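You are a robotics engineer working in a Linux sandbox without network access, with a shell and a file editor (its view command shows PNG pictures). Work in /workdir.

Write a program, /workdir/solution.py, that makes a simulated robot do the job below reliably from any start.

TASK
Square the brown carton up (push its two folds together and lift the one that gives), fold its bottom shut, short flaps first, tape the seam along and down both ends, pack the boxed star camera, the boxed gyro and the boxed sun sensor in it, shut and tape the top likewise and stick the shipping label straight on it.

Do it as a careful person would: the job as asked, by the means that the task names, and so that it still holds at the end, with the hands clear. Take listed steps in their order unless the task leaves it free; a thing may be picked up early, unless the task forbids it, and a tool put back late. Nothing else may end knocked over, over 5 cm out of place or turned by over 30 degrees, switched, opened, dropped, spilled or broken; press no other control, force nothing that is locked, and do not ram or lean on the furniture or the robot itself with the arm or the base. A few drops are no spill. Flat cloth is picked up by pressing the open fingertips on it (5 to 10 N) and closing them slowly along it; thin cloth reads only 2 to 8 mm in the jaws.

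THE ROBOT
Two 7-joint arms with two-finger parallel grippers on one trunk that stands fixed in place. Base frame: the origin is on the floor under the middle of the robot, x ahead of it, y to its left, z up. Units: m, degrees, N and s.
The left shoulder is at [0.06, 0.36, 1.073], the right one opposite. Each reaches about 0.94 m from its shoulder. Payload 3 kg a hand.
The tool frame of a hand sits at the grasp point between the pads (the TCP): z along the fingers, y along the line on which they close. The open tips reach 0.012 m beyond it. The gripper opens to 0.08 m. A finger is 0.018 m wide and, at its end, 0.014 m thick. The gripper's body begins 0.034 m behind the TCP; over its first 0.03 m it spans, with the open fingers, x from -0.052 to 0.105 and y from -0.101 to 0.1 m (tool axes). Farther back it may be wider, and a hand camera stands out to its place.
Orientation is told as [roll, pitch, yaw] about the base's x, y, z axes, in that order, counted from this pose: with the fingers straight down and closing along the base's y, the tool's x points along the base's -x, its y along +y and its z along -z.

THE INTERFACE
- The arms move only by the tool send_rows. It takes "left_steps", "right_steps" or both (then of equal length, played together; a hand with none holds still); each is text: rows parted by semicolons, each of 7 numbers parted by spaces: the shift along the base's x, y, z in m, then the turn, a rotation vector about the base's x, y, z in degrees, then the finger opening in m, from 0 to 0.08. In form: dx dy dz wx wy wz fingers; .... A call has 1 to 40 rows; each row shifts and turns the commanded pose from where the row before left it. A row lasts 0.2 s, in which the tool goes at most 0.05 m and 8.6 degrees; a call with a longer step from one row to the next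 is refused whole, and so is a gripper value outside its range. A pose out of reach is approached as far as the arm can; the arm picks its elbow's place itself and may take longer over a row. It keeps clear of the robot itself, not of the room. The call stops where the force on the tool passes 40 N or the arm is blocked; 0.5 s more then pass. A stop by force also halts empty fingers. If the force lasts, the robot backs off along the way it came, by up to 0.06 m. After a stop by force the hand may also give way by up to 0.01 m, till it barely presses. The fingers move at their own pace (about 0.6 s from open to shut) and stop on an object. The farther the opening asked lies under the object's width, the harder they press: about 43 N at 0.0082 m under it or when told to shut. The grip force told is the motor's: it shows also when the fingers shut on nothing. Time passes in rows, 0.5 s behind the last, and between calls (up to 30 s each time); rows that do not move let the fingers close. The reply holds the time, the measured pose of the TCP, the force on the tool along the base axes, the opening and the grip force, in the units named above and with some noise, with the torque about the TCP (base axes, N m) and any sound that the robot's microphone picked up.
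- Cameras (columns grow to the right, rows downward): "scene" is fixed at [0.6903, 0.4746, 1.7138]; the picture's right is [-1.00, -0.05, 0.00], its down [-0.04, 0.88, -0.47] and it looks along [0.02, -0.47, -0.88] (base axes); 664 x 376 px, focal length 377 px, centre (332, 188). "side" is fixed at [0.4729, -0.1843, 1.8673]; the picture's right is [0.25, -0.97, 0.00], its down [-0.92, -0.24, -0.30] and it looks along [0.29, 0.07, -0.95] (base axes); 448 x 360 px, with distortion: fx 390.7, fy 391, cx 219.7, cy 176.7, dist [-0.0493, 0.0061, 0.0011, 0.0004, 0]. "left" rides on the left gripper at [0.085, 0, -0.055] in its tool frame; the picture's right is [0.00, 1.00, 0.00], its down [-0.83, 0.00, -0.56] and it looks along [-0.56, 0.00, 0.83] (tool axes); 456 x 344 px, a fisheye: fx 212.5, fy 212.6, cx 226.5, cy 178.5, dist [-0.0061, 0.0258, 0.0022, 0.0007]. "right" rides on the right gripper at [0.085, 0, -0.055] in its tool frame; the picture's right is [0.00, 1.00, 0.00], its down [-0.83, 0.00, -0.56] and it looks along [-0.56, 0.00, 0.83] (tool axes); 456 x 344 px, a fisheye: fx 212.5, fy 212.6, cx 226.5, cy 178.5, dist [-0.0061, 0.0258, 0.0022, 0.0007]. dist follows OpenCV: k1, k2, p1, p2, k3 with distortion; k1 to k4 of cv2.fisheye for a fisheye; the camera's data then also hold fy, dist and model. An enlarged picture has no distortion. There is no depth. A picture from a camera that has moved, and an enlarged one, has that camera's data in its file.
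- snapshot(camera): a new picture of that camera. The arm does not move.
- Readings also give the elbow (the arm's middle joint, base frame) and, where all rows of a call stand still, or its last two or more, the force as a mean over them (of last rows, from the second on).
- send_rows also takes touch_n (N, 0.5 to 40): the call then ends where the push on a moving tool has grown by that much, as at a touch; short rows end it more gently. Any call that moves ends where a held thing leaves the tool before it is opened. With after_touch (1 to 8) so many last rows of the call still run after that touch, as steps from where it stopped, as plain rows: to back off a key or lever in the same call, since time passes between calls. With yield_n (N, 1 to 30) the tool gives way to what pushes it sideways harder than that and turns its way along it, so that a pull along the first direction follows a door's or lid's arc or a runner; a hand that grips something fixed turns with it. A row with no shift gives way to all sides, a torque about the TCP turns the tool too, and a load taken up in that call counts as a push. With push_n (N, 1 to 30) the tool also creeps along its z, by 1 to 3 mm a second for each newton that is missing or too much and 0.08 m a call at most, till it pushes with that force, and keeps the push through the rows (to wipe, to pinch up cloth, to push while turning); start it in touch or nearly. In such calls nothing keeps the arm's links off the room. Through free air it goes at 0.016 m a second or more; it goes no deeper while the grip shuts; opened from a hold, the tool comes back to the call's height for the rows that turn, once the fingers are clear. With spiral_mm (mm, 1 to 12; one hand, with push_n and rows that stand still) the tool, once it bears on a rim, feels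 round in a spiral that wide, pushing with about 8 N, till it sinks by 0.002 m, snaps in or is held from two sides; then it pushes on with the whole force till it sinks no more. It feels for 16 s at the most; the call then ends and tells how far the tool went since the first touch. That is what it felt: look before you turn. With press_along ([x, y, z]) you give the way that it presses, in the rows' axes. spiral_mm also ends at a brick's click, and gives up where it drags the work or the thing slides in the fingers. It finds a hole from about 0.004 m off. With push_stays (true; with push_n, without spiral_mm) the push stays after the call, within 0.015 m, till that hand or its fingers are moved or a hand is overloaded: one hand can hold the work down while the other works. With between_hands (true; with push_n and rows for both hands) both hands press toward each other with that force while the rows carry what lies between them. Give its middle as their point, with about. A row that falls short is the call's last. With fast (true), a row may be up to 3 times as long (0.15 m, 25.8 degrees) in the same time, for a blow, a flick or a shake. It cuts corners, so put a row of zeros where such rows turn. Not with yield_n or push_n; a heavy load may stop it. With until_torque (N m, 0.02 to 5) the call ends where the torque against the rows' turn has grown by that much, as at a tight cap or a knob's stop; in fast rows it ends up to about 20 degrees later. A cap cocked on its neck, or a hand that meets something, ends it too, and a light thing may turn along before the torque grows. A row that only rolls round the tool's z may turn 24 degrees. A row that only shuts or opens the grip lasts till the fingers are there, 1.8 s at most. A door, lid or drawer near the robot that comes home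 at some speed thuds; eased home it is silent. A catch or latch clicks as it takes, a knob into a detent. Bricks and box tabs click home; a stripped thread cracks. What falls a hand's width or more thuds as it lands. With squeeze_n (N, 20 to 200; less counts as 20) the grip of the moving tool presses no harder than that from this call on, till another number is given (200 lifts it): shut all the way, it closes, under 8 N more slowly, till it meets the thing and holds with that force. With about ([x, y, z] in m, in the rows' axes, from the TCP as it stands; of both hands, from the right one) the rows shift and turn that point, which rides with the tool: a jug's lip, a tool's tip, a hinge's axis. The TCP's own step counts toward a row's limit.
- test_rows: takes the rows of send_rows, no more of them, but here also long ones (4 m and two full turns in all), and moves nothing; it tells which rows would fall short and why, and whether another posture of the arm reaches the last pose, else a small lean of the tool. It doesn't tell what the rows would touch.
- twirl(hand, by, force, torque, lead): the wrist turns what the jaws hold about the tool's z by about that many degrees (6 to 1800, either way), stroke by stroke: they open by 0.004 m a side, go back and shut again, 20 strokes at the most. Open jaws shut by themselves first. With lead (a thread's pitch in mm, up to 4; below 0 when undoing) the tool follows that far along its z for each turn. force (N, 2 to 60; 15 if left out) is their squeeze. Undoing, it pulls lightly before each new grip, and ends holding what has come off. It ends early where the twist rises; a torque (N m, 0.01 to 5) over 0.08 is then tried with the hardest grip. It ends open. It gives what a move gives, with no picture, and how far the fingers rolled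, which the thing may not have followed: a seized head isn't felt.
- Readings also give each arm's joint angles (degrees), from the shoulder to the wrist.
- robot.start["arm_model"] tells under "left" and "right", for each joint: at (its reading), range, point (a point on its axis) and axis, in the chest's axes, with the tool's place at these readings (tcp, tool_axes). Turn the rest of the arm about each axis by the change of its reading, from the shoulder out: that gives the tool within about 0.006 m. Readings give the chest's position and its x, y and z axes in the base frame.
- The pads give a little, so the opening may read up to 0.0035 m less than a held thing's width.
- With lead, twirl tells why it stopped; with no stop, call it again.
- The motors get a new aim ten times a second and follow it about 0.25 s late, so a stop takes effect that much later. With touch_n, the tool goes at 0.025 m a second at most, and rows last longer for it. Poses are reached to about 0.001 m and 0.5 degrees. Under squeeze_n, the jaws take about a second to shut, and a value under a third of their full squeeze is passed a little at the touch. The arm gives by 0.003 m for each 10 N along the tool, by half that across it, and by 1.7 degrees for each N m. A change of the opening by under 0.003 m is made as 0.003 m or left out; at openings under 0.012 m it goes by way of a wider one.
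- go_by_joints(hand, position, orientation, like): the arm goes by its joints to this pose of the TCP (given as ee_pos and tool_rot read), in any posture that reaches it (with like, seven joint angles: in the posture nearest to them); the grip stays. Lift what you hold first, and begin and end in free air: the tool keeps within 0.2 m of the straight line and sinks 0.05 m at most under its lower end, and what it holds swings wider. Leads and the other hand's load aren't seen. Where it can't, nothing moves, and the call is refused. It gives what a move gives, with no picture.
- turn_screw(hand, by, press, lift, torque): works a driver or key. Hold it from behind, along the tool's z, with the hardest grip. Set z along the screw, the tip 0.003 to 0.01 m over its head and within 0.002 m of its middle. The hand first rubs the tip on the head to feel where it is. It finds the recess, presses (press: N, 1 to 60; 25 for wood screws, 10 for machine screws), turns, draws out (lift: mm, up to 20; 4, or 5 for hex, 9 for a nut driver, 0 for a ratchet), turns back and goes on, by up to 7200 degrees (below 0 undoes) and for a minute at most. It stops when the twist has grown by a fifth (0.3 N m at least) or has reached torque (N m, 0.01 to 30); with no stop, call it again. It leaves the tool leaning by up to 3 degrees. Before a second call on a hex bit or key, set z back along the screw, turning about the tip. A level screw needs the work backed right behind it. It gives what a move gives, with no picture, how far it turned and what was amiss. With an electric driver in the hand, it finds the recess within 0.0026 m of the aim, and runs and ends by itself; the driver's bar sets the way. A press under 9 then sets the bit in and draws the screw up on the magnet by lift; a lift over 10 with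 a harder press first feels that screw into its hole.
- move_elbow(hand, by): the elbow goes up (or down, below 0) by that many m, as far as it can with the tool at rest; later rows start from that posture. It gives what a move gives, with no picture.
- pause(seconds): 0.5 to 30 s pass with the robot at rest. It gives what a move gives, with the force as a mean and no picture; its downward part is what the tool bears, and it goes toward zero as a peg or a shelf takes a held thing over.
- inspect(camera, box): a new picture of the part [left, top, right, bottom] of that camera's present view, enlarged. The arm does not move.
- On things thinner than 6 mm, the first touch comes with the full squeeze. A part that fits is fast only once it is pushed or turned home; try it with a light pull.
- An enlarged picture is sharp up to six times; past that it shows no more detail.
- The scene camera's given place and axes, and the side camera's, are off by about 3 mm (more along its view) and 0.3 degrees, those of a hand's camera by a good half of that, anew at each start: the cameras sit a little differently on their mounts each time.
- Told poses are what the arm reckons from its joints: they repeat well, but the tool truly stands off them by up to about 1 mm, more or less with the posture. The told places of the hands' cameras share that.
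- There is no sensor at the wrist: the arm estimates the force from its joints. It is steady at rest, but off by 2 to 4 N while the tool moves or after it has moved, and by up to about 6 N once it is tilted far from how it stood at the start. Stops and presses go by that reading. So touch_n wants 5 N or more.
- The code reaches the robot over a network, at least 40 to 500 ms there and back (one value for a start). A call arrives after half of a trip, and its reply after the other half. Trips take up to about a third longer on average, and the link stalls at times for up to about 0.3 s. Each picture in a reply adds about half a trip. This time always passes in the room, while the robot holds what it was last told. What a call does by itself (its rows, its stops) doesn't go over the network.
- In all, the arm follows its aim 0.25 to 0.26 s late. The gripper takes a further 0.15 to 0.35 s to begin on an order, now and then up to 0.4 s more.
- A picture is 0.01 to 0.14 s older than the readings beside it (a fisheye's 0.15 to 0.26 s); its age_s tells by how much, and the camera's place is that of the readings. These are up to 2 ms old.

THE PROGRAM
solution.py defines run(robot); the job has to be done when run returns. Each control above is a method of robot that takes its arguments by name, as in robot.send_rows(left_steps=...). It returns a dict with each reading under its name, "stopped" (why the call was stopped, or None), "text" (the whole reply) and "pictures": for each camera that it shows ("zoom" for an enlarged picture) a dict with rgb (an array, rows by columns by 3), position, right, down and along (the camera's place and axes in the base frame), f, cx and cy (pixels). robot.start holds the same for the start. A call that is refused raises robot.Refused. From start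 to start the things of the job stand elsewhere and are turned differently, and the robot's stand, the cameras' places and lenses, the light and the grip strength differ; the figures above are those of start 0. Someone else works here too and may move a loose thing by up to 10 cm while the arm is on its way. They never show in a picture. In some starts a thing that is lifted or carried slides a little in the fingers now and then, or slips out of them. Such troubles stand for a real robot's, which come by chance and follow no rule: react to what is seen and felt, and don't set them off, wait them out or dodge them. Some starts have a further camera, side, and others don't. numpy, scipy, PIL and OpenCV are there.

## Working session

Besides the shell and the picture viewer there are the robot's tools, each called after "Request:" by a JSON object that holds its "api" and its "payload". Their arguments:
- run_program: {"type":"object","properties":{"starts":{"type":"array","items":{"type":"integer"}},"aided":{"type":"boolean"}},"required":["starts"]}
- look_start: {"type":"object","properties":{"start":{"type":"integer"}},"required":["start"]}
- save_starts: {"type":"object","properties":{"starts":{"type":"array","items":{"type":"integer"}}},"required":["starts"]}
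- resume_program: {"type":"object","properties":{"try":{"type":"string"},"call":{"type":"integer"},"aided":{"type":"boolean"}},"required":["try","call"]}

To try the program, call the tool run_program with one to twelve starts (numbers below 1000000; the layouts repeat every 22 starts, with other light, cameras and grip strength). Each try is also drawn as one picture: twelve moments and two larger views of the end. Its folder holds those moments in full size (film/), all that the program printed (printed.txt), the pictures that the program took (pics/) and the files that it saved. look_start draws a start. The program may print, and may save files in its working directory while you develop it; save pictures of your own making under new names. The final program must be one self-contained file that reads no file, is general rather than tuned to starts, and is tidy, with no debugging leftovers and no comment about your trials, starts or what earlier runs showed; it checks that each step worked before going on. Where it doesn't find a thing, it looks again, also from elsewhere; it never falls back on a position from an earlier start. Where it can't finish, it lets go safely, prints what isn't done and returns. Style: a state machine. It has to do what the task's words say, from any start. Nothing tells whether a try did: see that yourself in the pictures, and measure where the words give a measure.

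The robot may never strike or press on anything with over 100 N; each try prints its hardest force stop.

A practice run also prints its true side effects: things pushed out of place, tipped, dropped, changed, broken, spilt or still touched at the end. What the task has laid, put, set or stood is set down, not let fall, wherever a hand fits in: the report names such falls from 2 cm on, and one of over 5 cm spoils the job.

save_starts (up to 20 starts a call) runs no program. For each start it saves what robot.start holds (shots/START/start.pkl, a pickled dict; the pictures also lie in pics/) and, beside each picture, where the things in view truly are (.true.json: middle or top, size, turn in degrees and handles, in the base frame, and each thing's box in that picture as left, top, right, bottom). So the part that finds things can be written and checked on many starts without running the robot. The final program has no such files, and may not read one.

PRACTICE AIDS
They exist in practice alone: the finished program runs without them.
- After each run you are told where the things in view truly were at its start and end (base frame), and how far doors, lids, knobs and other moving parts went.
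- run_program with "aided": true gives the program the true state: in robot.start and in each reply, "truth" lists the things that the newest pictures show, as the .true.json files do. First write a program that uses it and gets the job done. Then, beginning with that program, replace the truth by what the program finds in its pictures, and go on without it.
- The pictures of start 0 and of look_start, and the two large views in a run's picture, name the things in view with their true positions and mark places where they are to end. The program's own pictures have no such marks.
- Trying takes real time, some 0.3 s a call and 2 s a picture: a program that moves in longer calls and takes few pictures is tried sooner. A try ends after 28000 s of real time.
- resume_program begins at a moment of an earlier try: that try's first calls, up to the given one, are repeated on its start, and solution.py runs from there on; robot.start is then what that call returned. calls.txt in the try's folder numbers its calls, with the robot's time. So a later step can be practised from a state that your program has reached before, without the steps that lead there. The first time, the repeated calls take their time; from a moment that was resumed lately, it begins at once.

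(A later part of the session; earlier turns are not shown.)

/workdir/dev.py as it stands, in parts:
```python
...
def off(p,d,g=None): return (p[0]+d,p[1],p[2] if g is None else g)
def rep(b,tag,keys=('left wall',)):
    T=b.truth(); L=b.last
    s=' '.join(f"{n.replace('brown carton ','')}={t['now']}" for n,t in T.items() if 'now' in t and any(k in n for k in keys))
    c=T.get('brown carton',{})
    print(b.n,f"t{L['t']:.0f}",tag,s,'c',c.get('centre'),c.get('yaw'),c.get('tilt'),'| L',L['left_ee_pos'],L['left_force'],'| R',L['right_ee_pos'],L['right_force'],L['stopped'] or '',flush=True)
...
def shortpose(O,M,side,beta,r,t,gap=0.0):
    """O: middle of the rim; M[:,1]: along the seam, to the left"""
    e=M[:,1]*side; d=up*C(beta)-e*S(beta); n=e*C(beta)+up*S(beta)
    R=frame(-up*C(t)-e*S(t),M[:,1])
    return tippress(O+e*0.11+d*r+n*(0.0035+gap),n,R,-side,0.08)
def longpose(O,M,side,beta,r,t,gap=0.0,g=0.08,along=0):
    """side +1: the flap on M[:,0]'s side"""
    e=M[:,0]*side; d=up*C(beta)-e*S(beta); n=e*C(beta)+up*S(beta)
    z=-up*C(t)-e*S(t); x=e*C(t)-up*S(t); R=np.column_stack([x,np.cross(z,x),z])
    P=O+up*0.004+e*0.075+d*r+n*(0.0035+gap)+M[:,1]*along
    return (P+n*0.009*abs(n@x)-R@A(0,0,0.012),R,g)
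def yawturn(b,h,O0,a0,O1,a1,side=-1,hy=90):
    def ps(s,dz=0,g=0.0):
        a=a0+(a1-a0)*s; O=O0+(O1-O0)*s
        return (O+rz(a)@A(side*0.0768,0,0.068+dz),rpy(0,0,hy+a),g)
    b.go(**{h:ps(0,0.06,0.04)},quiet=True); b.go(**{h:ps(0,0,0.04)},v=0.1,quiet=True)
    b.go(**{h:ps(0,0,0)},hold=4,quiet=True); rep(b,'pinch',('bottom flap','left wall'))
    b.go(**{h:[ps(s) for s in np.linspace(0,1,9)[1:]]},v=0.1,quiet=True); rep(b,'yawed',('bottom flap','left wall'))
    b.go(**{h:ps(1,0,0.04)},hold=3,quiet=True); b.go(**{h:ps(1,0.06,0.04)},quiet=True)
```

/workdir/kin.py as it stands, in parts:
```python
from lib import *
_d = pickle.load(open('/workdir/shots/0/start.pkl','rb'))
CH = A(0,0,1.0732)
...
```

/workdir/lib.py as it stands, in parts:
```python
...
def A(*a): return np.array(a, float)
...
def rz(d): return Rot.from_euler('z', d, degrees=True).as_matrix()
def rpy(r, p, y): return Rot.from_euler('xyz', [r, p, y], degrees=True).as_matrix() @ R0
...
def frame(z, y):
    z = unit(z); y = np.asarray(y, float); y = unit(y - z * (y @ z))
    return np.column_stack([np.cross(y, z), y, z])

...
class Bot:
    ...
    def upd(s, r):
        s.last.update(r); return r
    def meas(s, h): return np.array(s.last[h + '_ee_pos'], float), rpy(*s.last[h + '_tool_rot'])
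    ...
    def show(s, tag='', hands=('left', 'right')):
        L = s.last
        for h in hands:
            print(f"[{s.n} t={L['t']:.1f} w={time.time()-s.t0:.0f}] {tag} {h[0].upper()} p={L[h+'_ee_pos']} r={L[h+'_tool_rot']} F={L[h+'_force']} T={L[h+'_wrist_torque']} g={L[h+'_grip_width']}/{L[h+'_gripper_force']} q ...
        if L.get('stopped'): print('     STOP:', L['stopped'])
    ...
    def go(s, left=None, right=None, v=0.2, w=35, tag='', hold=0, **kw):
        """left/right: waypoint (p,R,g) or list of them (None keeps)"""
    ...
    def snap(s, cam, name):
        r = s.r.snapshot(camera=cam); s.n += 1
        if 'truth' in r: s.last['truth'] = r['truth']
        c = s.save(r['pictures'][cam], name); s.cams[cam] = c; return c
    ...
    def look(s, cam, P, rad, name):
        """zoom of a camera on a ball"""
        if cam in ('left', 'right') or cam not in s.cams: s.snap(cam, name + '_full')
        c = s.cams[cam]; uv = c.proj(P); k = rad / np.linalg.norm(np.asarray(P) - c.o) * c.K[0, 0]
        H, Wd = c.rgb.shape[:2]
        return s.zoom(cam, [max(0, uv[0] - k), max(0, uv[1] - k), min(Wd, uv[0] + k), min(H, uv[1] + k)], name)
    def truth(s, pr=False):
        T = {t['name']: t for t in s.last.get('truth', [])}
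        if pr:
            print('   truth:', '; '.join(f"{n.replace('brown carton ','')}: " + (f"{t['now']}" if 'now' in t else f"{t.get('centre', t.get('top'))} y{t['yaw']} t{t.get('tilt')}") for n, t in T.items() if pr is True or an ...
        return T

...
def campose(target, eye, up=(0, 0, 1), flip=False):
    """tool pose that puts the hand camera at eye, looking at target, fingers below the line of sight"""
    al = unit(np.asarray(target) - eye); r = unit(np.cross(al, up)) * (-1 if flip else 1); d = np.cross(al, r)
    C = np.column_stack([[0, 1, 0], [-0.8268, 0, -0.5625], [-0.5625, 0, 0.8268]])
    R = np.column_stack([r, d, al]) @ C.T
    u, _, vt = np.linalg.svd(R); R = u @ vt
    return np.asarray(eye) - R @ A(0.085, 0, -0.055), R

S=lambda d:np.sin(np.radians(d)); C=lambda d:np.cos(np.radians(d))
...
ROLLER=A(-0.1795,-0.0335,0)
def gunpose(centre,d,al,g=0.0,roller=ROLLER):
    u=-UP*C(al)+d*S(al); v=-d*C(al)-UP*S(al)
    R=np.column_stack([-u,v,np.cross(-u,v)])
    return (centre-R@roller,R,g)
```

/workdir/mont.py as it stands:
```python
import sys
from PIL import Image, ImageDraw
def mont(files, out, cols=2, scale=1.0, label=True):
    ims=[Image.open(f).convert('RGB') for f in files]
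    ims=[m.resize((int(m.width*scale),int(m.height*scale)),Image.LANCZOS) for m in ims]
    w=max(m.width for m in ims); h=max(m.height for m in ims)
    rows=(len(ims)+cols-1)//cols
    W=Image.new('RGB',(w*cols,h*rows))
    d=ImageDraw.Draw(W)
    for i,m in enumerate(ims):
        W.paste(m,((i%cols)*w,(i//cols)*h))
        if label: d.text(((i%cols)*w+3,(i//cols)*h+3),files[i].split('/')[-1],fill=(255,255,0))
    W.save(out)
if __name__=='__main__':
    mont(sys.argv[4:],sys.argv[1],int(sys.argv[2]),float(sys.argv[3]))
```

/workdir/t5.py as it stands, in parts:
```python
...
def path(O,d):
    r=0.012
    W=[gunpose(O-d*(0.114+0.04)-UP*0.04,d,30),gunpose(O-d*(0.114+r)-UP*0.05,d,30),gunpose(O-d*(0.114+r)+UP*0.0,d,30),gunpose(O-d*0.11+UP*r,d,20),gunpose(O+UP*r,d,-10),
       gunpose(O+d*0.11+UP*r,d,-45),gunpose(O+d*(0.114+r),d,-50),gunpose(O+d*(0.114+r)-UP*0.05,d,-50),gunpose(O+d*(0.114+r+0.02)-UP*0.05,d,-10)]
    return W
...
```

```bash
cd /workdir; cat > solution.py <<'EOF'
import sys; sys.path.insert(0,'/workdir')
from dev import *
@quiet_run
def run(robot):
    b = Bot(robot); K=('bottom flap','left wall')
    b.snap('scene','s0')
    O=A(0.66,0,0.9135); M=np.eye(3)
    b.go(left=off(shortpose(O,M,1,0,0.045,30,0.0),up*0.07),right=off(shortpose(O,M,-1,0,0.045,30,0.0),up*0.07),quiet=True)
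    O=A(0.663,-0.05,0.9135); M=rz(70)
    b.go(left=(A(0.6,0.3,1.05),rpy(0,0,0),0.08),right=(A(0.58,-0.2,1.08),rpy(0,0,45),0.08),quiet=True)
    yawturn(b,'right',A(0.661,0.001,0.9135),0,O,70)
    def mv(L,v=0.08,**k): b.go(left=[longpose(O,M,1,*x) for x in L],right=[longpose(O,M,-1,*x) for x in L],v=v,quiet=True,**k)
    b.go(left=off(longpose(O,M,1,0,0.05,30,0.05),up*0.07),right=off(longpose(O,M,-1,0,0.05,30,0.05),up*0.07),quiet=True)
    mv([(0,0.05,30,0.02)]); rep(b,'at',K)
    mv([(be,0.05,30) for be in (0,10,20)],v=0.04); rep(b,'20',K)
    mv([(be,0.05,35) for be in (30,45)],v=0.04); rep(b,'45',K)
    mv([(be,0.05,40) for be in (60,75,90)],v=0.04); rep(b,'90',K)
    mv([(97,0.05,40)],v=0.04); rep(b,'97',K)
    b.look('scene',O,0.2,'s2')
    b.upd(robot.pause(seconds=7))
    mv([(be,0.05,40) for be in (75,60,45,30)],v=0.08); rep(b,'back',K)
    b.go(left=(A(0.6,0.25,1.05),rpy(0,0,-45),0.08),right=(A(0.6,-0.3,1.05),rpy(0,0,70),0.08),quiet=True)
    b.look('scene',O,0.2,'s3'); rep(b,'away',K)
    M=rz(-7); G=A(0.76,-0.35,0.769)+M@A(-0.037,-0.0165,0)
    b.go(right=[(G+up*0.2,rpy(0,0,-7),0.05),(G+up*0.05,None,None)],quiet=True); b.go(right=(G,None,None),v=0.06,quiet=True)
    b.go(right=(G,None,0),hold=4,quiet=True); b.show('grip',['right'])
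    b.go(right=(G+up*0.3,None,0),quiet=True); b.show('lifted',['right'])
    b.look('scene',G+up*0.3,0.2,'s4')
EOF
```

```text
(no output)
```

Request:
{"api": "resume_program", "payload": {"try": "runs/022_start0", "call": 38, "aided": true}}

```text
start 0: the program ran to its end; ended at 172 s after 25 calls; force stops 0; side effects: pk gun is still touched; picture: runs/023_start0/film.png
truly, at the start (base frame, m): brown carton middle [0.746, 0.009, 0.742], turned -93.0 degrees; boxed star camera middle [0.8, -0.554, 0.761], turned -23.0 degrees; brown carton inside top [0.701, 0.011, 0.818], turned -93.0 degrees; boxed gyro middle [0.612, 0.324, 0.76], turned -6.0 degrees; boxed sun sensor middle [0.602, 0.224, 0.756], turned -90.0 degrees; shipping label middle [0.844, 0.329, 0.815], turned -66.0 degrees; brown carton back bottom flap middle [0.65, -0.137, 0.751], turned to 0.0 degrees (shut 90.0, open 0.0); brown carton back wall middle [0.739, -0.141, 0.751], turned to 178.0 degrees (shut 90.0, open 0.0); brown carton front bottom flap middle [0.657, 0.013, 0.742], turned to 0.0 degrees (shut 90.0, open 0.0); brown carton left bottom flap middle [0.663, 0.048, 0.748], turned to 0.0 degrees (shut 90.0, open 0.0); label feeder middle [0.868, 0.339, 0.777], turned -66.0 degrees; red tape gun middle [0.76, -0.35, 0.769], turned -7.0 degrees; brown carton left wall middle [0.747, 0.044, 0.748], turned to 2.0 degrees (shut 90.0, open 0.0); brown carton back top flap middle [0.828, -0.145, 0.751], turned to 0.0 degrees (shut 90.0, open 0.0)
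truly, at the end (base frame, m): brown carton middle [0.637, -0.123, 0.866], turned -20.0 degrees; boxed star camera middle [0.8, -0.554, 0.761], turned -23.0 degrees; brown carton inside top [0.663, -0.051, 0.911], turned -20.0 degrees; boxed gyro middle [0.612, 0.324, 0.76], turned -6.0 degrees; boxed sun sensor middle [0.602, 0.224, 0.756], turned -90.0 degrees; shipping label middle [0.844, 0.329, 0.815], turned -66.0 degrees; red tape gun middle [0.76, -0.348, 1.069], turned -7.0 degrees; brown carton back bottom flap middle [0.685, -0.01, 0.94], turned to 52.8 degrees (shut 90.0, open 0.0); brown carton front bottom flap middle [0.647, -0.094, 0.94], turned to 52.9 degrees (shut 90.0, open 0.0); brown carton back wall middle [0.696, 0.019, 0.866], turned to 92.6 degrees (shut 90.0, open 0.0); brown carton left bottom flap middle [0.596, -0.028, 0.908], turned to 98.2 degrees (shut 90.0, open 0.0); brown carton left wall middle [0.561, -0.013, 0.866], turned to 87.4 degrees (shut 90.0, open 0.0); brown carton right bottom flap middle [0.736, -0.076, 0.908], turned to 98.1 degrees (shut 90.0, open 0.0); brown carton right wall middle [0.771, -0.09, 0.866], turned to 87.4 degrees (shut 90.0, open 0.0); brown carton back top flap middle [0.695, 0.019, 0.778], turned to 0.4 degrees (shut 90.0, open 0.0); brown carton left top flap middle [0.561, -0.013, 0.782], turned to -0.0 degrees (shut 90.0, open 0.0)
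truly, parts that move: brown carton back bottom flap turns from 90 (shut) to 0 (open) degrees: 0 at the start, 0 to 90.5 on the way, 52.8 at the end; brown carton back wall turns from 90 (shut) to 0 (open) degrees: 178 at the start, 90.8 to 178 on the way, 92.6 at the end; brown carton front bottom flap turns from 90 (shut) to 0 (open) degrees: 0 at the start, 0 to 90.5 on the way, 52.9 at the end; brown carton left bottom flap turns from 90 (shut) to 0 (open) degrees: 0 at the start, 0 to 161.2 on the way, 98.2 at the end; brown carton left wall turns from 90 (shut) to 0 (open) degrees: 2 at the start, 2 to 89.2 on the way, 87.4 at the end; brown carton back top flap turns from 90 (shut) to 0 (open) degrees: 0 at the start, 0 to 0.9 on the way, 0.4 at the end; brown carton right bottom flap turns from 90 (shut) to 0 (open) degrees: -0 at the start, -0 to 162 on the way, 98.1 at the end; brown carton right wall turns from 90 (shut) to 0 (open) degrees: 89.2 at the start, 87.4 to 89.2 on the way, 87.4 at the end
```

```bash
cd /workdir; R=$(ls -d runs/* | tail -1); cat $R/log.txt | sed 's/ bottom flap//g'; python mont.py v/a.png 3 0.8 $R/s2.png $R/s3.png $R/s4.png; tail -2 $R/calls.txt
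```

```text
6 t128 pinch front=0.0 left=98.2 right=98.2 back=0.0 left wall=87.6 c [0.584, 0.0, 0.866] -90.0 90 | L [0.6002, 0.2996, 1.0495] [-0.1, 1.1, -0.3] | R [0.5841, 0.0015, 0.9813] [0.4, -0.5, -0.1] 
7 t132 yawed front=0.1 left=98.2 right=98.2 back=0.0 left wall=87.4 c [0.637, -0.122, 0.866] -20.0 90 | L [0.6003, 0.2997, 1.0495] [-0.2, 0.5, 0.8] | R [0.6359, -0.1213, 0.9811] [-0.5, -0.3, 0.1] 
11 t141 at front=0.1 back=0.0 left=98.2 right=98.2 left wall=87.4 c [0.637, -0.122, 0.866] -20.0 90 | L [0.7019, 0.0552, 0.9775] [-0.5, 0.2, 2.0] | R [0.6248, -0.1544, 0.9777] [-0.9, 0.8, -0.2] 
12 t143 20 front=17.5 back=16.8 left=98.2 right=98.2 left wall=87.4 c [0.637, -0.121, 0.867] -20.0 90 | L [0.6898, 0.0217, 0.9778] [2.7, 9.8, 0.9] | R [0.6381, -0.1199, 0.9783] [-3.1, -6.2, -0.6] 
13 t145 45 back=40.9 front=42.7 left=98.2 right=98.2 left wall=87.4 c [0.638, -0.122, 0.866] -20.0 90 | L [0.683, 0.0006, 0.9671] [1.6, 9.5, 1.9] | R [0.6466, -0.099, 0.9671] [-2.7, -6.5, -0.4] 
14 t147 90 front=83.5 back=82.5 left=98.2 right=98.2 left wall=87.4 c [0.638, -0.122, 0.866] -20.0 90 | L [0.6771, -0.0159, 0.9394] [-0.3, 6.5, 10.2] | R [0.6527, -0.0823, 0.9389] [-0.6, -2.1, 4.3] 
15 t148 97 front=90.4 back=89.5 left=98.2 right=98.2 left wall=87.4 c [0.638, -0.123, 0.866] -20.0 90 | L [0.6764, -0.0179, 0.9343] [2.5, 5.5, 8.0] | R [0.6533, -0.0812, 0.9335] [-1.9, -4.4, 6.9] 
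17 t158 back front=52.9 back=52.8 left=98.2 right=98.1 left wall=87.4 c [0.637, -0.123, 0.866] -20.0 90 | L [0.6853, 0.0097, 0.9734] [0.7, 0.7, 1.6] | R [0.6415, -0.108, 0.9736] [1.1, -0.3, -0.1] 
19 t161 away front=52.9 back=52.8 right=98.1 left=98.2 left wall=87.4 c [0.637, -0.123, 0.866] -20.0 90 | L [0.6003, 0.2505, 1.0494] [0.3, -1.1, -0.3] | R [0.5996, -0.2995, 1.0508] [0.5, -0.1, -2.2] 
[22 t=169.4 w=88] grip R p=[0.7208, -0.3603, 0.7693] r=[0.2, 0.1, -7.1] F=[-0.1, -2.1, 1.5] T=[-0.13, -0.2, -0.07] g=0.0219/43.2 q=[-12, 46, 13, 99, -16, 37, 16]
[23 t=171.9 w=94] lifted R p=[0.7206, -0.3611, 1.0695] r=[0.0, 0.6, -7.1] F=[-0.7, 0.5, -3.9] T=[-0.28, 0.12, -0.01] g=0.0219/42.8 q=[-17, 21, 20, 91, -8, 70, 12]
62 171.9 s send_rows
63 172.2 s inspect
```

View /workdir/v/a.png

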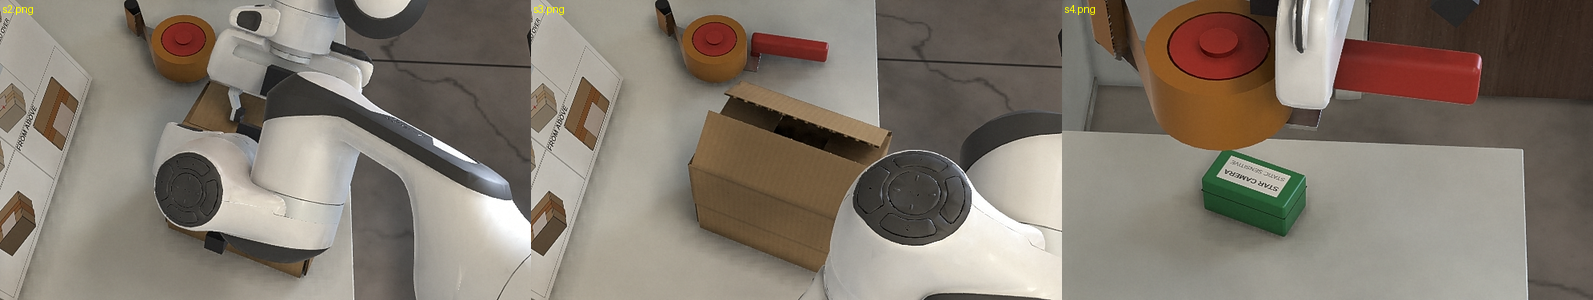

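```bash
cd /workdir; cat >> dev.py <<'EOF'
def holdpose(P,lean,t,g,yv):
    z=-up*C(t)-lean*S(t); R=frame(z,yv)
    return (P+up*0.009*abs(R[2,0])-R@A(0,0,0.012),R,g)
EOF
cat > solution.py <<'EOF'
import sys; sys.path.insert(0,'/workdir')
from dev import *
@quiet_run
def run(robot):
    b = Bot(robot); K=('k bottom flap','front bottom flap','tape')
    b.snap('scene','s0')
    M=rz(70); d=M[:,1]; s=M[:,0]; O=A(0.6635,-0.051,0.921); r=0.012
    hp=lambda dz,g=0.04: holdpose(O+d*0.075+up*dz,d,30,g,s)
    b.go(left=hp(0.12),right=gunpose(O-d*0.1-s*0.15+up*0.1,d,30),quiet=True); b.show('ready')
    b.go(left=hp(0.06),quiet=True); b.go(left=hp(0.0),v=0.05,quiet=True); rep(b,'hold',K)
    b.go(left=hp(-0.006),v=0.02,quiet=True); rep(b,'hold',K)
    G=lambda x,z,al: gunpose(O+d*x+up*z,d,al)
    b.go(right=[G(-0.16,0.08,30),G(-0.15,-0.05,30)],quiet=True); b.show('at wall',['right'])
    b.go(right=G(-0.115,-0.05,30),v=0.02,touch_n=5,quiet=True); rep(b,'touch',K)
    p,R=b.meas('right'); x0=(p+R@ROLLER-O)@d; print('x0',x0)
    b.go(right=G(x0+0.004,-0.05,30),v=0.02,quiet=True,hold=2); rep(b,'press',K)
    b.look('scene',O-d*0.11,0.12,'s1')
    b.go(right=G(x0+0.004,0,30),v=0.03,quiet=True); rep(b,'up',K)
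    b.go(right=[G(x0+r-(r-0.004)*C(a),(r-0.004)*S(a),30) for a in (30,60,90)],v=0.02,quiet=True); rep(b,'corner',K)
    b.go(right=G(-0.06,r-0.004,20),v=0.03,quiet=True); rep(b,'top',K)
    b.go(right=G(-0.0,r-0.004,10),v=0.03,quiet=True); rep(b,'top',K)
    b.look('scene',O-d*0.06,0.12,'s2'); b.look('side',O-d*0.06,0.12,'s3'); b.snap('left','s4')
    b.truth(True)
EOF
```

```text
(no output)
```

Request:
{"api": "resume_program", "payload": {"try": "runs/023_start0", "call": 62, "aided": true}}

```text
start 0: the program ran to its end; ended at 203 s after 17 calls; force stops 0; side effects: pk carton back bottom is still touched; pk carton front bottom is still touched; pk gun is still touched; picture: runs/024_start0/film.png
truly, at the start (base frame, m): brown carton middle [0.746, 0.009, 0.742], turned -93.0 degrees; boxed star camera middle [0.8, -0.554, 0.761], turned -23.0 degrees; brown carton inside top [0.701, 0.011, 0.818], turned -93.0 degrees; boxed gyro middle [0.612, 0.324, 0.76], turned -6.0 degrees; boxed sun sensor middle [0.602, 0.224, 0.756], turned -90.0 degrees; shipping label middle [0.844, 0.329, 0.815], turned -66.0 degrees; brown carton back bottom flap middle [0.65, -0.137, 0.751], turned to 0.0 degrees (shut 90.0, open 0.0); brown carton back wall middle [0.739, -0.141, 0.751], turned to 178.0 degrees (shut 90.0, open 0.0); brown carton front bottom flap middle [0.657, 0.013, 0.742], turned to 0.0 degrees (shut 90.0, open 0.0); brown carton left bottom flap middle [0.663, 0.048, 0.748], turned to 0.0 degrees (shut 90.0, open 0.0); label feeder middle [0.868, 0.339, 0.777], turned -66.0 degrees; red tape gun middle [0.76, -0.35, 0.769], turned -7.0 degrees; brown carton left wall middle [0.747, 0.044, 0.748], turned to 2.0 degrees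 (shut 90.0, open 0.0); brown carton back top flap middle [0.828, -0.145, 0.751], turned to 0.0 degrees (shut 90.0, open 0.0)
truly, at the end (base frame, m): brown carton middle [0.636, -0.123, 0.866], turned -20.0 degrees; boxed star camera middle [0.8, -0.554, 0.761], turned -23.0 degrees; brown carton inside top [0.663, -0.051, 0.911], turned -20.0 degrees; boxed gyro middle [0.612, 0.324, 0.76], turned -6.0 degrees; boxed sun sensor middle [0.602, 0.224, 0.756], turned -90.0 degrees; shipping label middle [0.844, 0.329, 0.815], turned -66.0 degrees; brown carton left bottom flap middle [0.595, -0.027, 0.908], turned to 98.1 degrees (shut 90.0, open 0.0); red tape gun middle [0.733, -0.075, 1.061], turned 161.0 degrees; brown carton left wall middle [0.56, -0.013, 0.866], turned to 88.3 degrees (shut 90.0, open 0.0); brown carton front bottom flap middle [0.649, -0.087, 0.918], turned to 89.0 degrees (shut 90.0, open 0.0); brown carton back bottom flap middle [0.68, -0.016, 0.918], turned to 89.0 degrees (shut 90.0, open 0.0); brown carton back wall middle [0.693, 0.02, 0.866], turned to 91.7 degrees (shut 90.0, open 0.0); brown carton left top flap middle [0.56, -0.013, 0.781], turned to -0.0 degrees (shut 90.0, open 0.0); brown carton front top flap middle [0.637, -0.122, 0.778], turned to 1.1 degrees (shut 90.0, open 0.0); brown carton back top flap middle [0.693, 0.02, 0.778], turned to 0.6 degrees (shut 90.0, open 0.0); leaflet middle [1.074, -0.097, 0.873], turned -97.0 degrees
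truly, parts that move: brown carton back bottom flap turns from 90 (shut) to 0 (open) degrees: 0 at the start, 0 to 90.5 on the way, 89 at the end; brown carton back wall turns from 90 (shut) to 0 (open) degrees: 178 at the start, 91.6 to 178 on the way, 91.7 at the end; brown carton front bottom flap turns from 90 (shut) to 0 (open) degrees: 0 at the start, 0 to 90.5 on the way, 89 at the end; brown carton left bottom flap turns from 90 (shut) to 0 (open) degrees: 0 at the start, 0 to 98.3 on the way, 98.1 at the end; brown carton left wall turns from 90 (shut) to 0 (open) degrees: 2 at the start, 2 to 88.4 on the way, 88.3 at the end; brown carton back top flap turns from 90 (shut) to 0 (open) degrees: 0 at the start, 0 to 0.9 on the way, 0.6 at the end; brown carton right bottom flap turns from 90 (shut) to 0 (open) degrees: 98.3 at the start, 98.1 to 98.3 on the way, 98.1 at the end; brown carton right wall turns from 90 (shut) to 0 (open) degrees: 88.1 at the start, 87.4 to 88.1 on the way, 87.4 at the end
```

```bash
cd /workdir; R=$(ls -d runs/* | tail -1); cat $R/log.txt | sed 's/ bottom flap//g'; python mont.py v/a.png 2 1 $R/s1.png $R/s2.png $R/s3.png $R/s4.png; tail -2 $R/calls.txt
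```

```text
[2 t=177.6 w=13] ready L p=[0.5881, -0.0228, 1.0559] r=[-0.1, -29.8, -20.0] F=[-0.9, 0.0, 1.9] T=[-0.03, 0.1, 0.05] g=0.0397/0.0 q=[4, 10, 32, 120, -30, 26, 39]
[2 t=177.6 w=13] ready R p=[0.8175, -0.2659, 1.159] r=[-89.3, 60.4, 160.5] F=[-3.3, 2.3, -6.1] T=[-0.24, -0.75, -0.56] g=0.0219/42.8 q=[-32, 36, 35, 85, 80, 66, 93]
4 t181 hold front=84.0 back=84.2 c [0.636, -0.123, 0.866] -20.0 90 | L [0.588, -0.023, 0.9396] [-1.6, -0.1, 11.1] | R [0.8175, -0.266, 1.1594] [-2.5, 0.9, -6.2] 
5 t182 hold front=89.6 back=89.8 c [0.636, -0.123, 0.866] -20.0 90 | L [0.588, -0.023, 0.9342] [-1.1, 0.4, 10.9] | R [0.8174, -0.2661, 1.1593] [-2.7, 2.2, -6.3] 
[6 t=184.5 w=31] at wall R p=[0.9152, -0.1424, 1.0097] r=[-89.6, 60.1, 160.3] F=[-2.5, 1.8, -7.9] T=[0.11, -0.78, -0.37] g=0.0219/42.8 q=[-8, 71, 32, 44, 71, 58, 97]
7 t187 touch front=87.1 back=87.2 c [0.636, -0.123, 0.866] -20.0 90 | L [0.5881, -0.0232, 0.9366] [-0.6, 0.4, 7.5] | R [0.8945, -0.1347, 1.0087] [-1.7, 0.5, -7.9] stopped in row 8 (right hand): the force on the tool changed by as much as was asked; the commanded pose now lies on the row's line, as far along as the tool got
x0 -0.12815503670594222
8 t188 press front=87.1 back=87.2 c [0.636, -0.123, 0.866] -20.0 90 | L [0.5879, -0.0231, 0.9366] [-1.4, 1.1, 7.6] | R [0.8932, -0.1347, 1.0111] [1.2, 1.2, -7.5] 
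10 t191 up front=87.0 back=87.2 c [0.636, -0.123, 0.866] -20.0 90 | L [0.588, -0.0232, 0.9366] [-1.0, 0.6, 7.2] | R [0.8919, -0.1337, 1.0607] [-3.5, 2.2, -7.2] 
11 t193 corner front=87.5 back=88.0 c [0.636, -0.123, 0.866] -20.0 90 | L [0.588, -0.023, 0.9359] [-1.0, 0.7, 6.3] | R [0.8843, -0.1313, 1.0696] [-0.4, 0.4, -3.3] 
12 t197 top front=88.9 back=88.9 c [0.636, -0.123, 0.866] -20.0 90 | L [0.588, -0.023, 0.9351] [0.2, -0.3, 4.9] | R [0.8085, -0.1025, 1.0871] [-0.2, 3.2, -3.7] 
13 t201 top front=89.0 back=89.0 c [0.636, -0.123, 0.866] -20.0 90 | L [0.5879, -0.023, 0.935] [0.3, -0.2, 4.7] | R [0.7234, -0.0721, 1.101] [-0.7, 1.7, 1.2] 
   truth: brown carton: [0.636, -0.123, 0.866] y-20.0 t90; boxed star camera: [0.8, -0.554, 0.761] y-23.0 t0; inside: [0.663, -0.051, 0.911] y-20.0 tNone; boxed gyro: [0.612, 0.324, 0.76] y-6.0 t0; boxed sun sensor: [0.602, 0.224, 0.756] y-90.0 t0; shipping label: [0.844, 0.329, 0.815] y-66.0 t0; left: 98.1; red tape gun: [0.733, -0.075, 1.061] y161.0 t90; left wall: 88.3; front: 89.0; back: 89.0; back wall: 91.7; left top flap: -0.0; right: 98.1; front top flap: 1.1; back top flap: 0.6
78 202.0 s inspect
79 202.5 s snapshot
```

View /workdir/v/a.png

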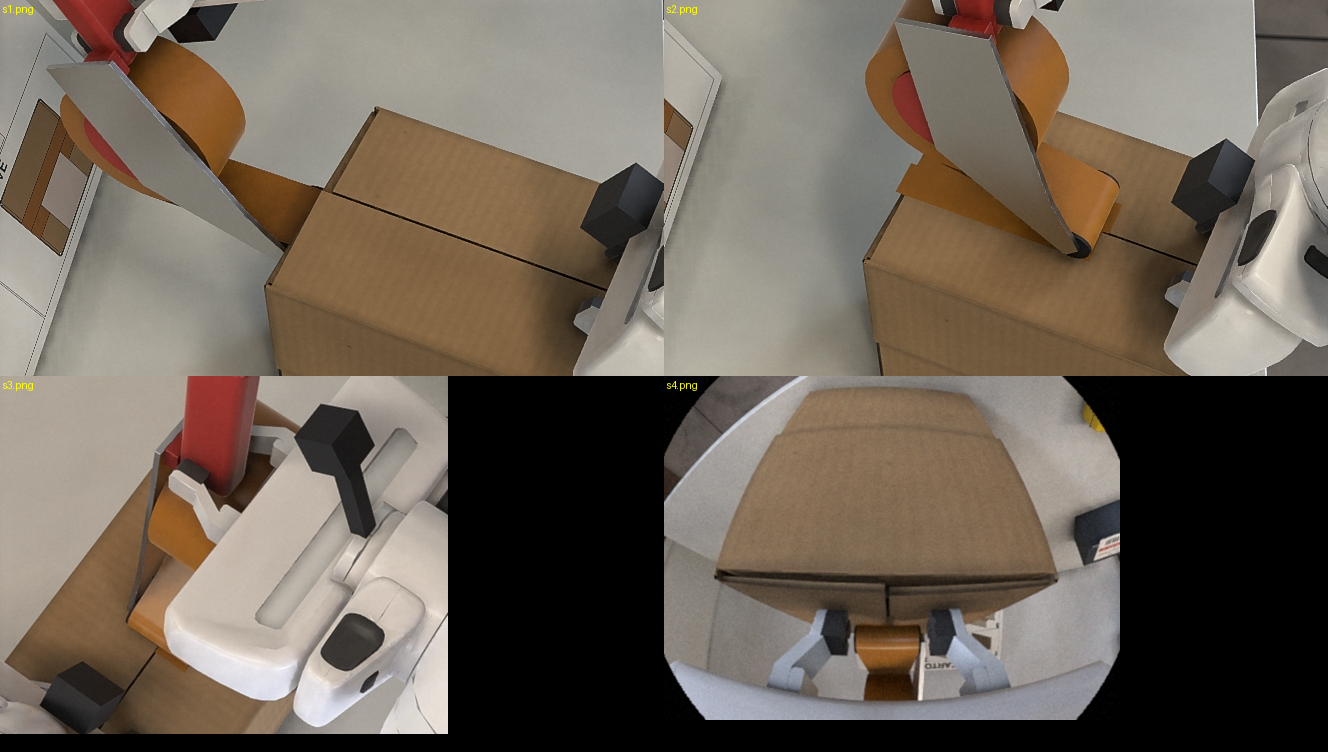

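```bash
cd /workdir; cat > solution.py <<'EOF'
import sys; sys.path.insert(0,'/workdir')
from dev import *
@quiet_run
def run(robot):
    b = Bot(robot); K=('k bottom flap','front bottom flap','tape')
    b.snap('scene','s0')
    M=rz(70); d=M[:,1]; s=M[:,0]; O=A(0.6635,-0.051,0.921); r=0.012
    hp=lambda dz,g=0.04: holdpose(O+d*0.075+up*dz,d,30,g,s)
    h2=lambda dz: holdpose(O+s*0.055+d*0.03+up*dz,s,40,0.08,-d)
    G=lambda x,z,al: gunpose(O+d*x+up*z,d,al)
    b.go(left=hp(0.04),v=0.1,quiet=True); rep(b,'off',K)
    b.go(left=off(hp(0.05),s*0.12),quiet=True)
    b.go(left=off(h2(0.05),s*0.05),quiet=True); b.go(left=h2(0.01),quiet=True); b.go(left=h2(-0.007),v=0.02,quiet=True); rep(b,'hold2',K); b.show()
    hl=h2(-0.007)
    b.go(left=hl,right=[G(0.05,r-0.004,-20),G(0.108,r-0.004,-45)],v=0.04,quiet=True); rep(b,'top',K)
    b.look('side',O+d*0.06,0.15,'s1')
    b.go(left=hl,right=[G(0.110+(r-0.003)*S(a),(r-0.003)*C(a)-0.002,-50) for a in (30,60,90)],v=0.02,quiet=True); rep(b,'corner',K)
    b.go(left=hl,right=G(0.119,-0.055,-50),v=0.03,quiet=True); rep(b,'down',K)
    b.look('scene',O+d*0.11,0.12,'s2'); b.look('side',O+d*0.11,0.12,'s3')
    for al in (-40,-30,-20):
        b.go(left=hl,right=G(0.119+max(0,(al+42))*0.0004,-0.055,al),v=0.03,w=15,quiet=False,hold=1); rep(b,f'tilt {al}',K)
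    b.go(left=hl,right=G(0.16,-0.07,-20),v=0.04,quiet=False); rep(b,'pull',K)
    b.look('side',O+d*0.13,0.12,'s4')
    b.go(left=hl,right=[G(0.2,0.0,-20),off(G(0.1,0.1,-10),-s*0.2)],v=0.1,quiet=True); rep(b,'away',K)
    b.go(left=off(h2(0.06),s*0.1),quiet=True); rep(b,'free',K)
    b.look('scene',O,0.16,'s5'); b.look('side',O,0.16,'s6')
    p,R=campose(O-d*0.11-up*0.03,O-d*0.2+s*0.17+up*0.03); b.go(left=(p+up*0.05,R,0.08),quiet=True); b.show('look',['left'])
    b.snap('left','s7')
    b.truth(True)
EOF
```

```text
(no output)
```

Request:
{"api": "resume_program", "payload": {"try": "runs/024_start0", "call": 75, "aided": true}}

```text
start 0: the program ran to its end; ended at 244 s after 24 calls; force stops 0; side effects: pk gun is still touched; picture: runs/025_start0/film.png
truly, at the start (base frame, m): brown carton middle [0.746, 0.009, 0.742], turned -93.0 degrees; boxed star camera middle [0.8, -0.554, 0.761], turned -23.0 degrees; brown carton inside top [0.701, 0.011, 0.818], turned -93.0 degrees; boxed gyro middle [0.612, 0.324, 0.76], turned -6.0 degrees; boxed sun sensor middle [0.602, 0.224, 0.756], turned -90.0 degrees; shipping label middle [0.844, 0.329, 0.815], turned -66.0 degrees; brown carton back bottom flap middle [0.65, -0.137, 0.751], turned to 0.0 degrees (shut 90.0, open 0.0); brown carton back wall middle [0.739, -0.141, 0.751], turned to 178.0 degrees (shut 90.0, open 0.0); brown carton front bottom flap middle [0.657, 0.013, 0.742], turned to 0.0 degrees (shut 90.0, open 0.0); brown carton left bottom flap middle [0.663, 0.048, 0.748], turned to 0.0 degrees (shut 90.0, open 0.0); label feeder middle [0.868, 0.339, 0.777], turned -66.0 degrees; red tape gun middle [0.76, -0.35, 0.769], turned -7.0 degrees; brown carton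 left wall middle [0.747, 0.044, 0.748], turned to 2.0 degrees (shut 90.0, open 0.0); brown carton back top flap middle [0.828, -0.145, 0.751], turned to 0.0 degrees (shut 90.0, open 0.0)
truly, at the end (base frame, m): brown carton middle [0.65, -0.117, 0.866], turned -16.0 degrees; boxed star camera middle [0.8, -0.554, 0.761], turned -23.0 degrees; brown carton inside top [0.671, -0.043, 0.911], turned -16.0 degrees; boxed gyro middle [0.612, 0.324, 0.76], turned -6.0 degrees; boxed sun sensor middle [0.602, 0.224, 0.756], turned -90.0 degrees; shipping label middle [0.844, 0.329, 0.815], turned -66.0 degrees; red tape gun middle [0.526, -0.214, 1.171], turned -25.0 degrees; brown carton back bottom flap middle [0.686, -0.007, 0.917], turned to 90.6 degrees (shut 90.0, open 0.0); brown carton back wall middle [0.697, 0.03, 0.866], turned to 91.7 degrees (shut 90.0, open 0.0); brown carton right bottom flap middle [0.745, -0.063, 0.908], turned to 98.1 degrees (shut 90.0, open 0.0); brown carton left bottom flap middle [0.602, -0.024, 0.908], turned to 98.1 degrees (shut 90.0, open 0.0); brown carton front bottom flap middle [0.66, -0.08, 0.917], turned to 90.4 degrees (shut 90.0, open 0.0); brown carton right wall middle [0.781, -0.075, 0.866], turned to 88.3 degrees (shut 90.0, open 0.0); brown carton back top flap middle [0.696, 0.029, 0.778], turned to 1.0 degrees (shut 90.0, open 0.0); brown carton left wall middle [0.566, -0.012, 0.866], turned to 88.3 degrees (shut 90.0, open 0.0); brown carton right top flap middle [0.781, -0.075, 0.782], turned to -0.0 degrees (shut 90.0, open 0.0)
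truly, parts that move: brown carton back bottom flap turns from 90 (shut) to 0 (open) degrees: 0 at the start, 0 to 90.6 on the way, 90.6 at the end; brown carton back wall turns from 90 (shut) to 0 (open) degrees: 178 at the start, 91.6 to 178 on the way, 91.7 at the end; brown carton front bottom flap turns from 90 (shut) to 0 (open) degrees: 0 at the start, 0 to 90.6 on the way, 90.4 at the end; brown carton left bottom flap turns from 90 (shut) to 0 (open) degrees: 0 at the start, 0 to 98.2 on the way, 98.1 at the end; brown carton left wall turns from 90 (shut) to 0 (open) degrees: 2 at the start, 2 to 88.4 on the way, 88.3 at the end; brown carton back top flap turns from 90 (shut) to 0 (open) degrees: 0 at the start, -0.2 to 1 on the way, 1 at the end; brown carton right bottom flap turns from 90 (shut) to 0 (open) degrees: 98.1 at the start, 98.1 to 98.1 on the way, 98.1 at the end; brown carton left top flap turns from 90 (shut) to 0 (open) degrees: -0 at the start, -0 to -0 on the way, -0 at the end
```

```bash
cd /workdir; R=$(ls -d runs/* | tail -1); cat $R/log.txt | sed 's/ bottom flap//g' | grep -v "^\["; python mont.py v/a.png 3 0.8 $R/s[1-7].png; tail -2 $R/calls.txt
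```

```text
2 t203 off front=89.0 back=89.0 c [0.636, -0.123, 0.866] -20.0 90 | L [0.5869, -0.023, 0.9749] [-0.2, -0.1, 0.7] | R [0.7238, -0.0721, 1.101] [-0.9, 0.6, 2.5] 
6 t211 hold2 back=89.0 front=89.1 c [0.636, -0.123, 0.866] -20.0 90 | L [0.657, 0.0181, 0.9341] [-2.6, 2.3, 15.0] | R [0.7236, -0.0723, 1.1008] [-3.2, 3.0, -1.9] 
7 t218 top back=90.6 front=90.6 c [0.636, -0.123, 0.866] -20.0 90 | L [0.657, 0.018, 0.9337] [-2.3, 1.0, 13.7] | R [0.4646, 0.02, 1.0803] [-0.9, 2.2, -7.9] 
10 t222 corner back=90.6 front=90.6 c [0.636, -0.123, 0.866] -20.0 90 | L [0.6572, 0.0179, 0.9337] [-1.3, 0.4, 13.9] | R [0.4409, 0.0293, 1.0619] [-6.7, 4.3, 1.1] 
11 t225 down back=90.6 front=90.6 c [0.651, -0.122, 0.866] -16.0 90 | L [0.6586, 0.018, 0.9338] [1.0, 1.2, 14.3] | R [0.4419, 0.0286, 1.0076] [-2.1, 2.5, -6.2] 
     TEXT: ['heard: snap']
14 t228 tilt -40 back=90.6 front=90.5 c [0.65, -0.122, 0.866] -16.0 90 | L [0.6586, 0.018, 0.9338] [0.8, 1.3, 12.8] | R [0.4661, 0.0204, 1.0257] [-4.8, 2.6, -6.7] 
15 t230 tilt -30 back=90.6 front=90.5 c [0.65, -0.122, 0.866] -16.0 90 | L [0.6586, 0.0181, 0.9338] [1.5, -0.3, 12.7] | R [0.4893, 0.0112, 1.0388] [-5.6, 3.3, -6.8] 
16 t232 tilt -20 back=90.6 front=90.5 c [0.65, -0.122, 0.866] -16.0 90 | L [0.6585, 0.0179, 0.9338] [2.7, -1.4, 12.8] | R [0.5121, 0.0047, 1.0484] [-8.6, 5.8, 0.3] 
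17 t234 pull back=90.6 front=90.5 c [0.65, -0.122, 0.866] -16.0 90 | L [0.6585, 0.018, 0.9338] [1.3, -0.7, 13.0] | R [0.4846, 0.0137, 1.0319] [-0.4, 2.0, -5.9] 
19 t239 away back=90.6 front=90.5 c [0.65, -0.122, 0.866] -16.0 90 | L [0.6585, 0.0181, 0.9338] [0.6, 1.5, 14.8] | R [0.5027, -0.2053, 1.2041] [-3.8, 3.5, -8.6] 
20 t240 free back=90.6 front=90.4 c [0.65, -0.117, 0.866] -16.0 90 | L [0.6919, 0.1123, 0.9953] [-1.1, -1.0, 2.7] | R [0.5031, -0.2056, 1.2041] [-3.1, 2.9, -6.5] 
   truth: brown carton: [0.65, -0.117, 0.866] y-16.0 t90; boxed star camera: [0.8, -0.554, 0.761] y-23.0 t0; inside: [0.671, -0.043, 0.911] y-16.0 tNone; boxed gyro: [0.612, 0.324, 0.76] y-6.0 t0; boxed sun sensor: [0.602, 0.224, 0.756] y-90.0 t0; shipping label: [0.844, 0.329, 0.815] y-66.0 t0; red tape gun: [0.526, -0.214, 1.171] y-25.0 t89; back: 90.6; back wall: 91.7; right: 98.1; left: 98.1; front: 90.4; right wall: 88.3; back top flap: 1.0; left wall: 88.3; right top flap: -0.0
98 243.6 s send_rows
99 243.9 s snapshot
```

View /workdir/v/a.png

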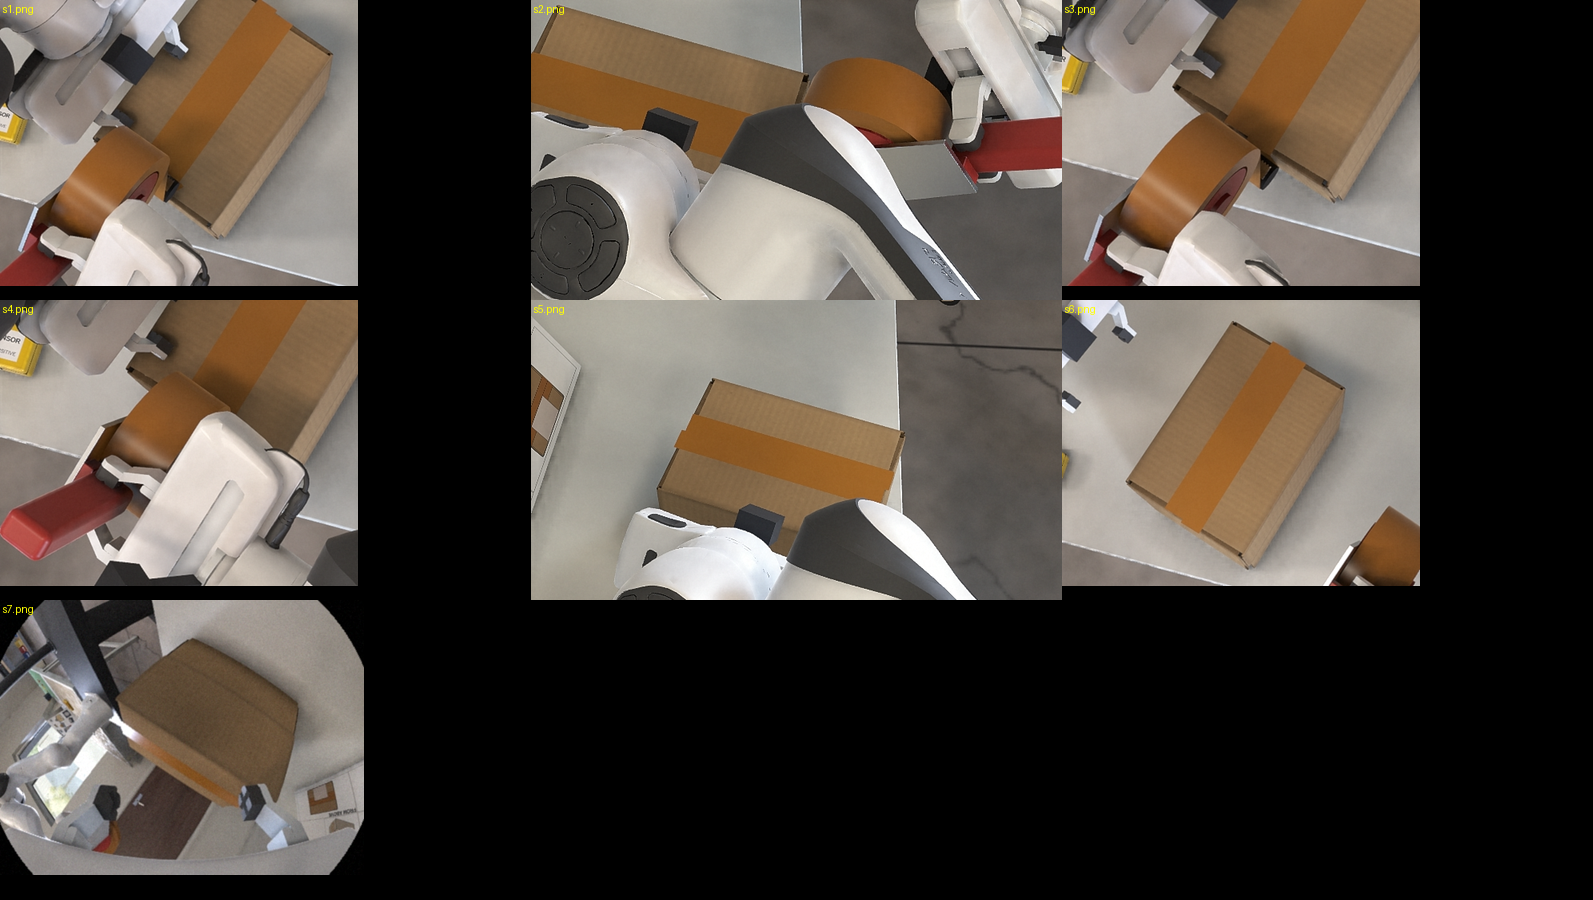

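```bash
cd /workdir; tail -8 runs/025_start0/calls.txt; cat >> dev.py <<'EOF'
def gunback(b,G,yaw):
    b.go(right=(G+up*0.3,rpy(0,0,yaw),0),quiet=True); b.go(right=(G+up*0.02,None,0),quiet=True); b.go(right=(G,None,0),v=0.03,quiet=True)
    b.go(right=(G,None,0.05),hold=3,quiet=True); b.go(right=(G+up*0.25,None,0.05),quiet=True)
EOF
cat > solution.py <<'EOF'
import sys; sys.path.insert(0,'/workdir')
from dev import *
@quiet_run
def run(robot):
    b = Bot(robot)
    M=rz(74); d=M[:,1]; s=M[:,0]; O=A(0.673,-0.043,0.921)
    G=A(0.76,-0.35,0.769)+rz(-7)@A(-0.037,-0.0165,0)
    gunback(b,G,-7)
    b.go(right=[(A(0.78,-0.25,1.0),rpy(0,0,130),0.08),(A(0.82,-0.22,0.88),rpy(0,0,130),0.08)],left=holdpose(O+d*0.15+up*0.02,d,20,0.08,s))
    b.look('right',O-d*0.11-up*0.03,0.1,'s1')
    b.look('left',O+d*0.11-up*0.03,0.1,'s2')
EOF
```

```text
92 233.7 s send_rows
93 234.0 s inspect
94 238.8 s send_rows
95 240.4 s send_rows
96 240.7 s inspect
97 241.2 s inspect
98 243.6 s send_rows
99 243.9 s snapshot
```

Request:
{"api": "resume_program", "payload": {"try": "runs/025_start0", "call": 95, "aided": true}}

```text
start 0: the program ran to its end; ended at 261 s after 10 calls; force stops 0; side effects: none; picture: runs/026_start0/film.png
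truly, at the start (base frame, m): brown carton middle [0.746, 0.009, 0.742], turned -93.0 degrees; boxed star camera middle [0.8, -0.554, 0.761], turned -23.0 degrees; brown carton inside top [0.701, 0.011, 0.818], turned -93.0 degrees; boxed gyro middle [0.612, 0.324, 0.76], turned -6.0 degrees; boxed sun sensor middle [0.602, 0.224, 0.756], turned -90.0 degrees; shipping label middle [0.844, 0.329, 0.815], turned -66.0 degrees; brown carton back bottom flap middle [0.65, -0.137, 0.751], turned to 0.0 degrees (shut 90.0, open 0.0); brown carton back wall middle [0.739, -0.141, 0.751], turned to 178.0 degrees (shut 90.0, open 0.0); brown carton front bottom flap middle [0.657, 0.013, 0.742], turned to 0.0 degrees (shut 90.0, open 0.0); brown carton left bottom flap middle [0.663, 0.048, 0.748], turned to 0.0 degrees (shut 90.0, open 0.0); label feeder middle [0.868, 0.339, 0.777], turned -66.0 degrees; red tape gun middle [0.76, -0.35, 0.769], turned -7.0 degrees; brown carton left wall middle [0.747, 0.044, 0.748], turned to 2.0 degrees (shut 90.0, open 0.0); brown carton back top flap middle [0.828, -0.145, 0.751], turned to 0.0 degrees (shut 90.0, open 0.0)
truly, at the end (base frame, m): brown carton middle [0.65, -0.117, 0.866], turned -16.0 degrees; boxed star camera middle [0.8, -0.554, 0.761], turned -23.0 degrees; brown carton inside top [0.671, -0.043, 0.911], turned -16.0 degrees; boxed gyro middle [0.612, 0.324, 0.76], turned -6.0 degrees; boxed sun sensor middle [0.602, 0.224, 0.756], turned -90.0 degrees; shipping label middle [0.844, 0.329, 0.815], turned -66.0 degrees; brown carton left bottom flap middle [0.602, -0.024, 0.908], turned to 98.1 degrees (shut 90.0, open 0.0); brown carton left wall middle [0.566, -0.012, 0.866], turned to 88.3 degrees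 (shut 90.0, open 0.0); brown carton right wall middle [0.781, -0.075, 0.866], turned to 88.3 degrees (shut 90.0, open 0.0); brown carton front bottom flap middle [0.66, -0.08, 0.917], turned to 90.4 degrees (shut 90.0, open 0.0); brown carton back bottom flap middle [0.686, -0.007, 0.917], turned to 90.6 degrees (shut 90.0, open 0.0); red tape gun middle [0.76, -0.349, 0.769], turned -7.0 degrees; brown carton right bottom flap middle [0.745, -0.063, 0.908], turned to 98.1 degrees (shut 90.0, open 0.0); brown carton left top flap middle [0.566, -0.012, 0.782], turned to -0.0 degrees (shut 90.0, open 0.0); brown carton right top flap middle [0.781, -0.075, 0.782], turned to -0.0 degrees (shut 90.0, open 0.0); brown carton back wall middle [0.697, 0.03, 0.866], turned to 91.7 degrees (shut 90.0, open 0.0)
truly, parts that move: brown carton back bottom flap turns from 90 (shut) to 0 (open) degrees: 0 at the start, 0 to 90.6 on the way, 90.6 at the end; brown carton back wall turns from 90 (shut) to 0 (open) degrees: 178 at the start, 91.6 to 178 on the way, 91.7 at the end; brown carton front bottom flap turns from 90 (shut) to 0 (open) degrees: 0 at the start, 0 to 90.6 on the way, 90.4 at the end; brown carton left bottom flap turns from 90 (shut) to 0 (open) degrees: 0 at the start, 0 to 98.2 on the way, 98.1 at the end; brown carton left wall turns from 90 (shut) to 0 (open) degrees: 2 at the start, 2 to 88.3 on the way, 88.3 at the end; brown carton back top flap turns from 90 (shut) to 0 (open) degrees: 0 at the start, -0.2 to 1 on the way, 1 at the end; brown carton left top flap turns from 90 (shut) to 0 (open) degrees: -0 at the start, -0 to -0 on the way, -0 at the end; brown carton right bottom flap turns from 90 (shut) to 0 (open) degrees: 98.1 at the start,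 98.1 to 98.1 on the way, 98.1 at the end
```

```bash
cd /workdir; R=$(ls -d runs/* | tail -1); cat $R/log.txt | sed 's/ bottom flap//g' | grep -v "^\["; python mont.py v/a.png 2 1.3 $R/s[1-7].png; tail -2 $R/calls.txt
```

```text
104 259.9 s snapshot
105 260.4 s inspect
```

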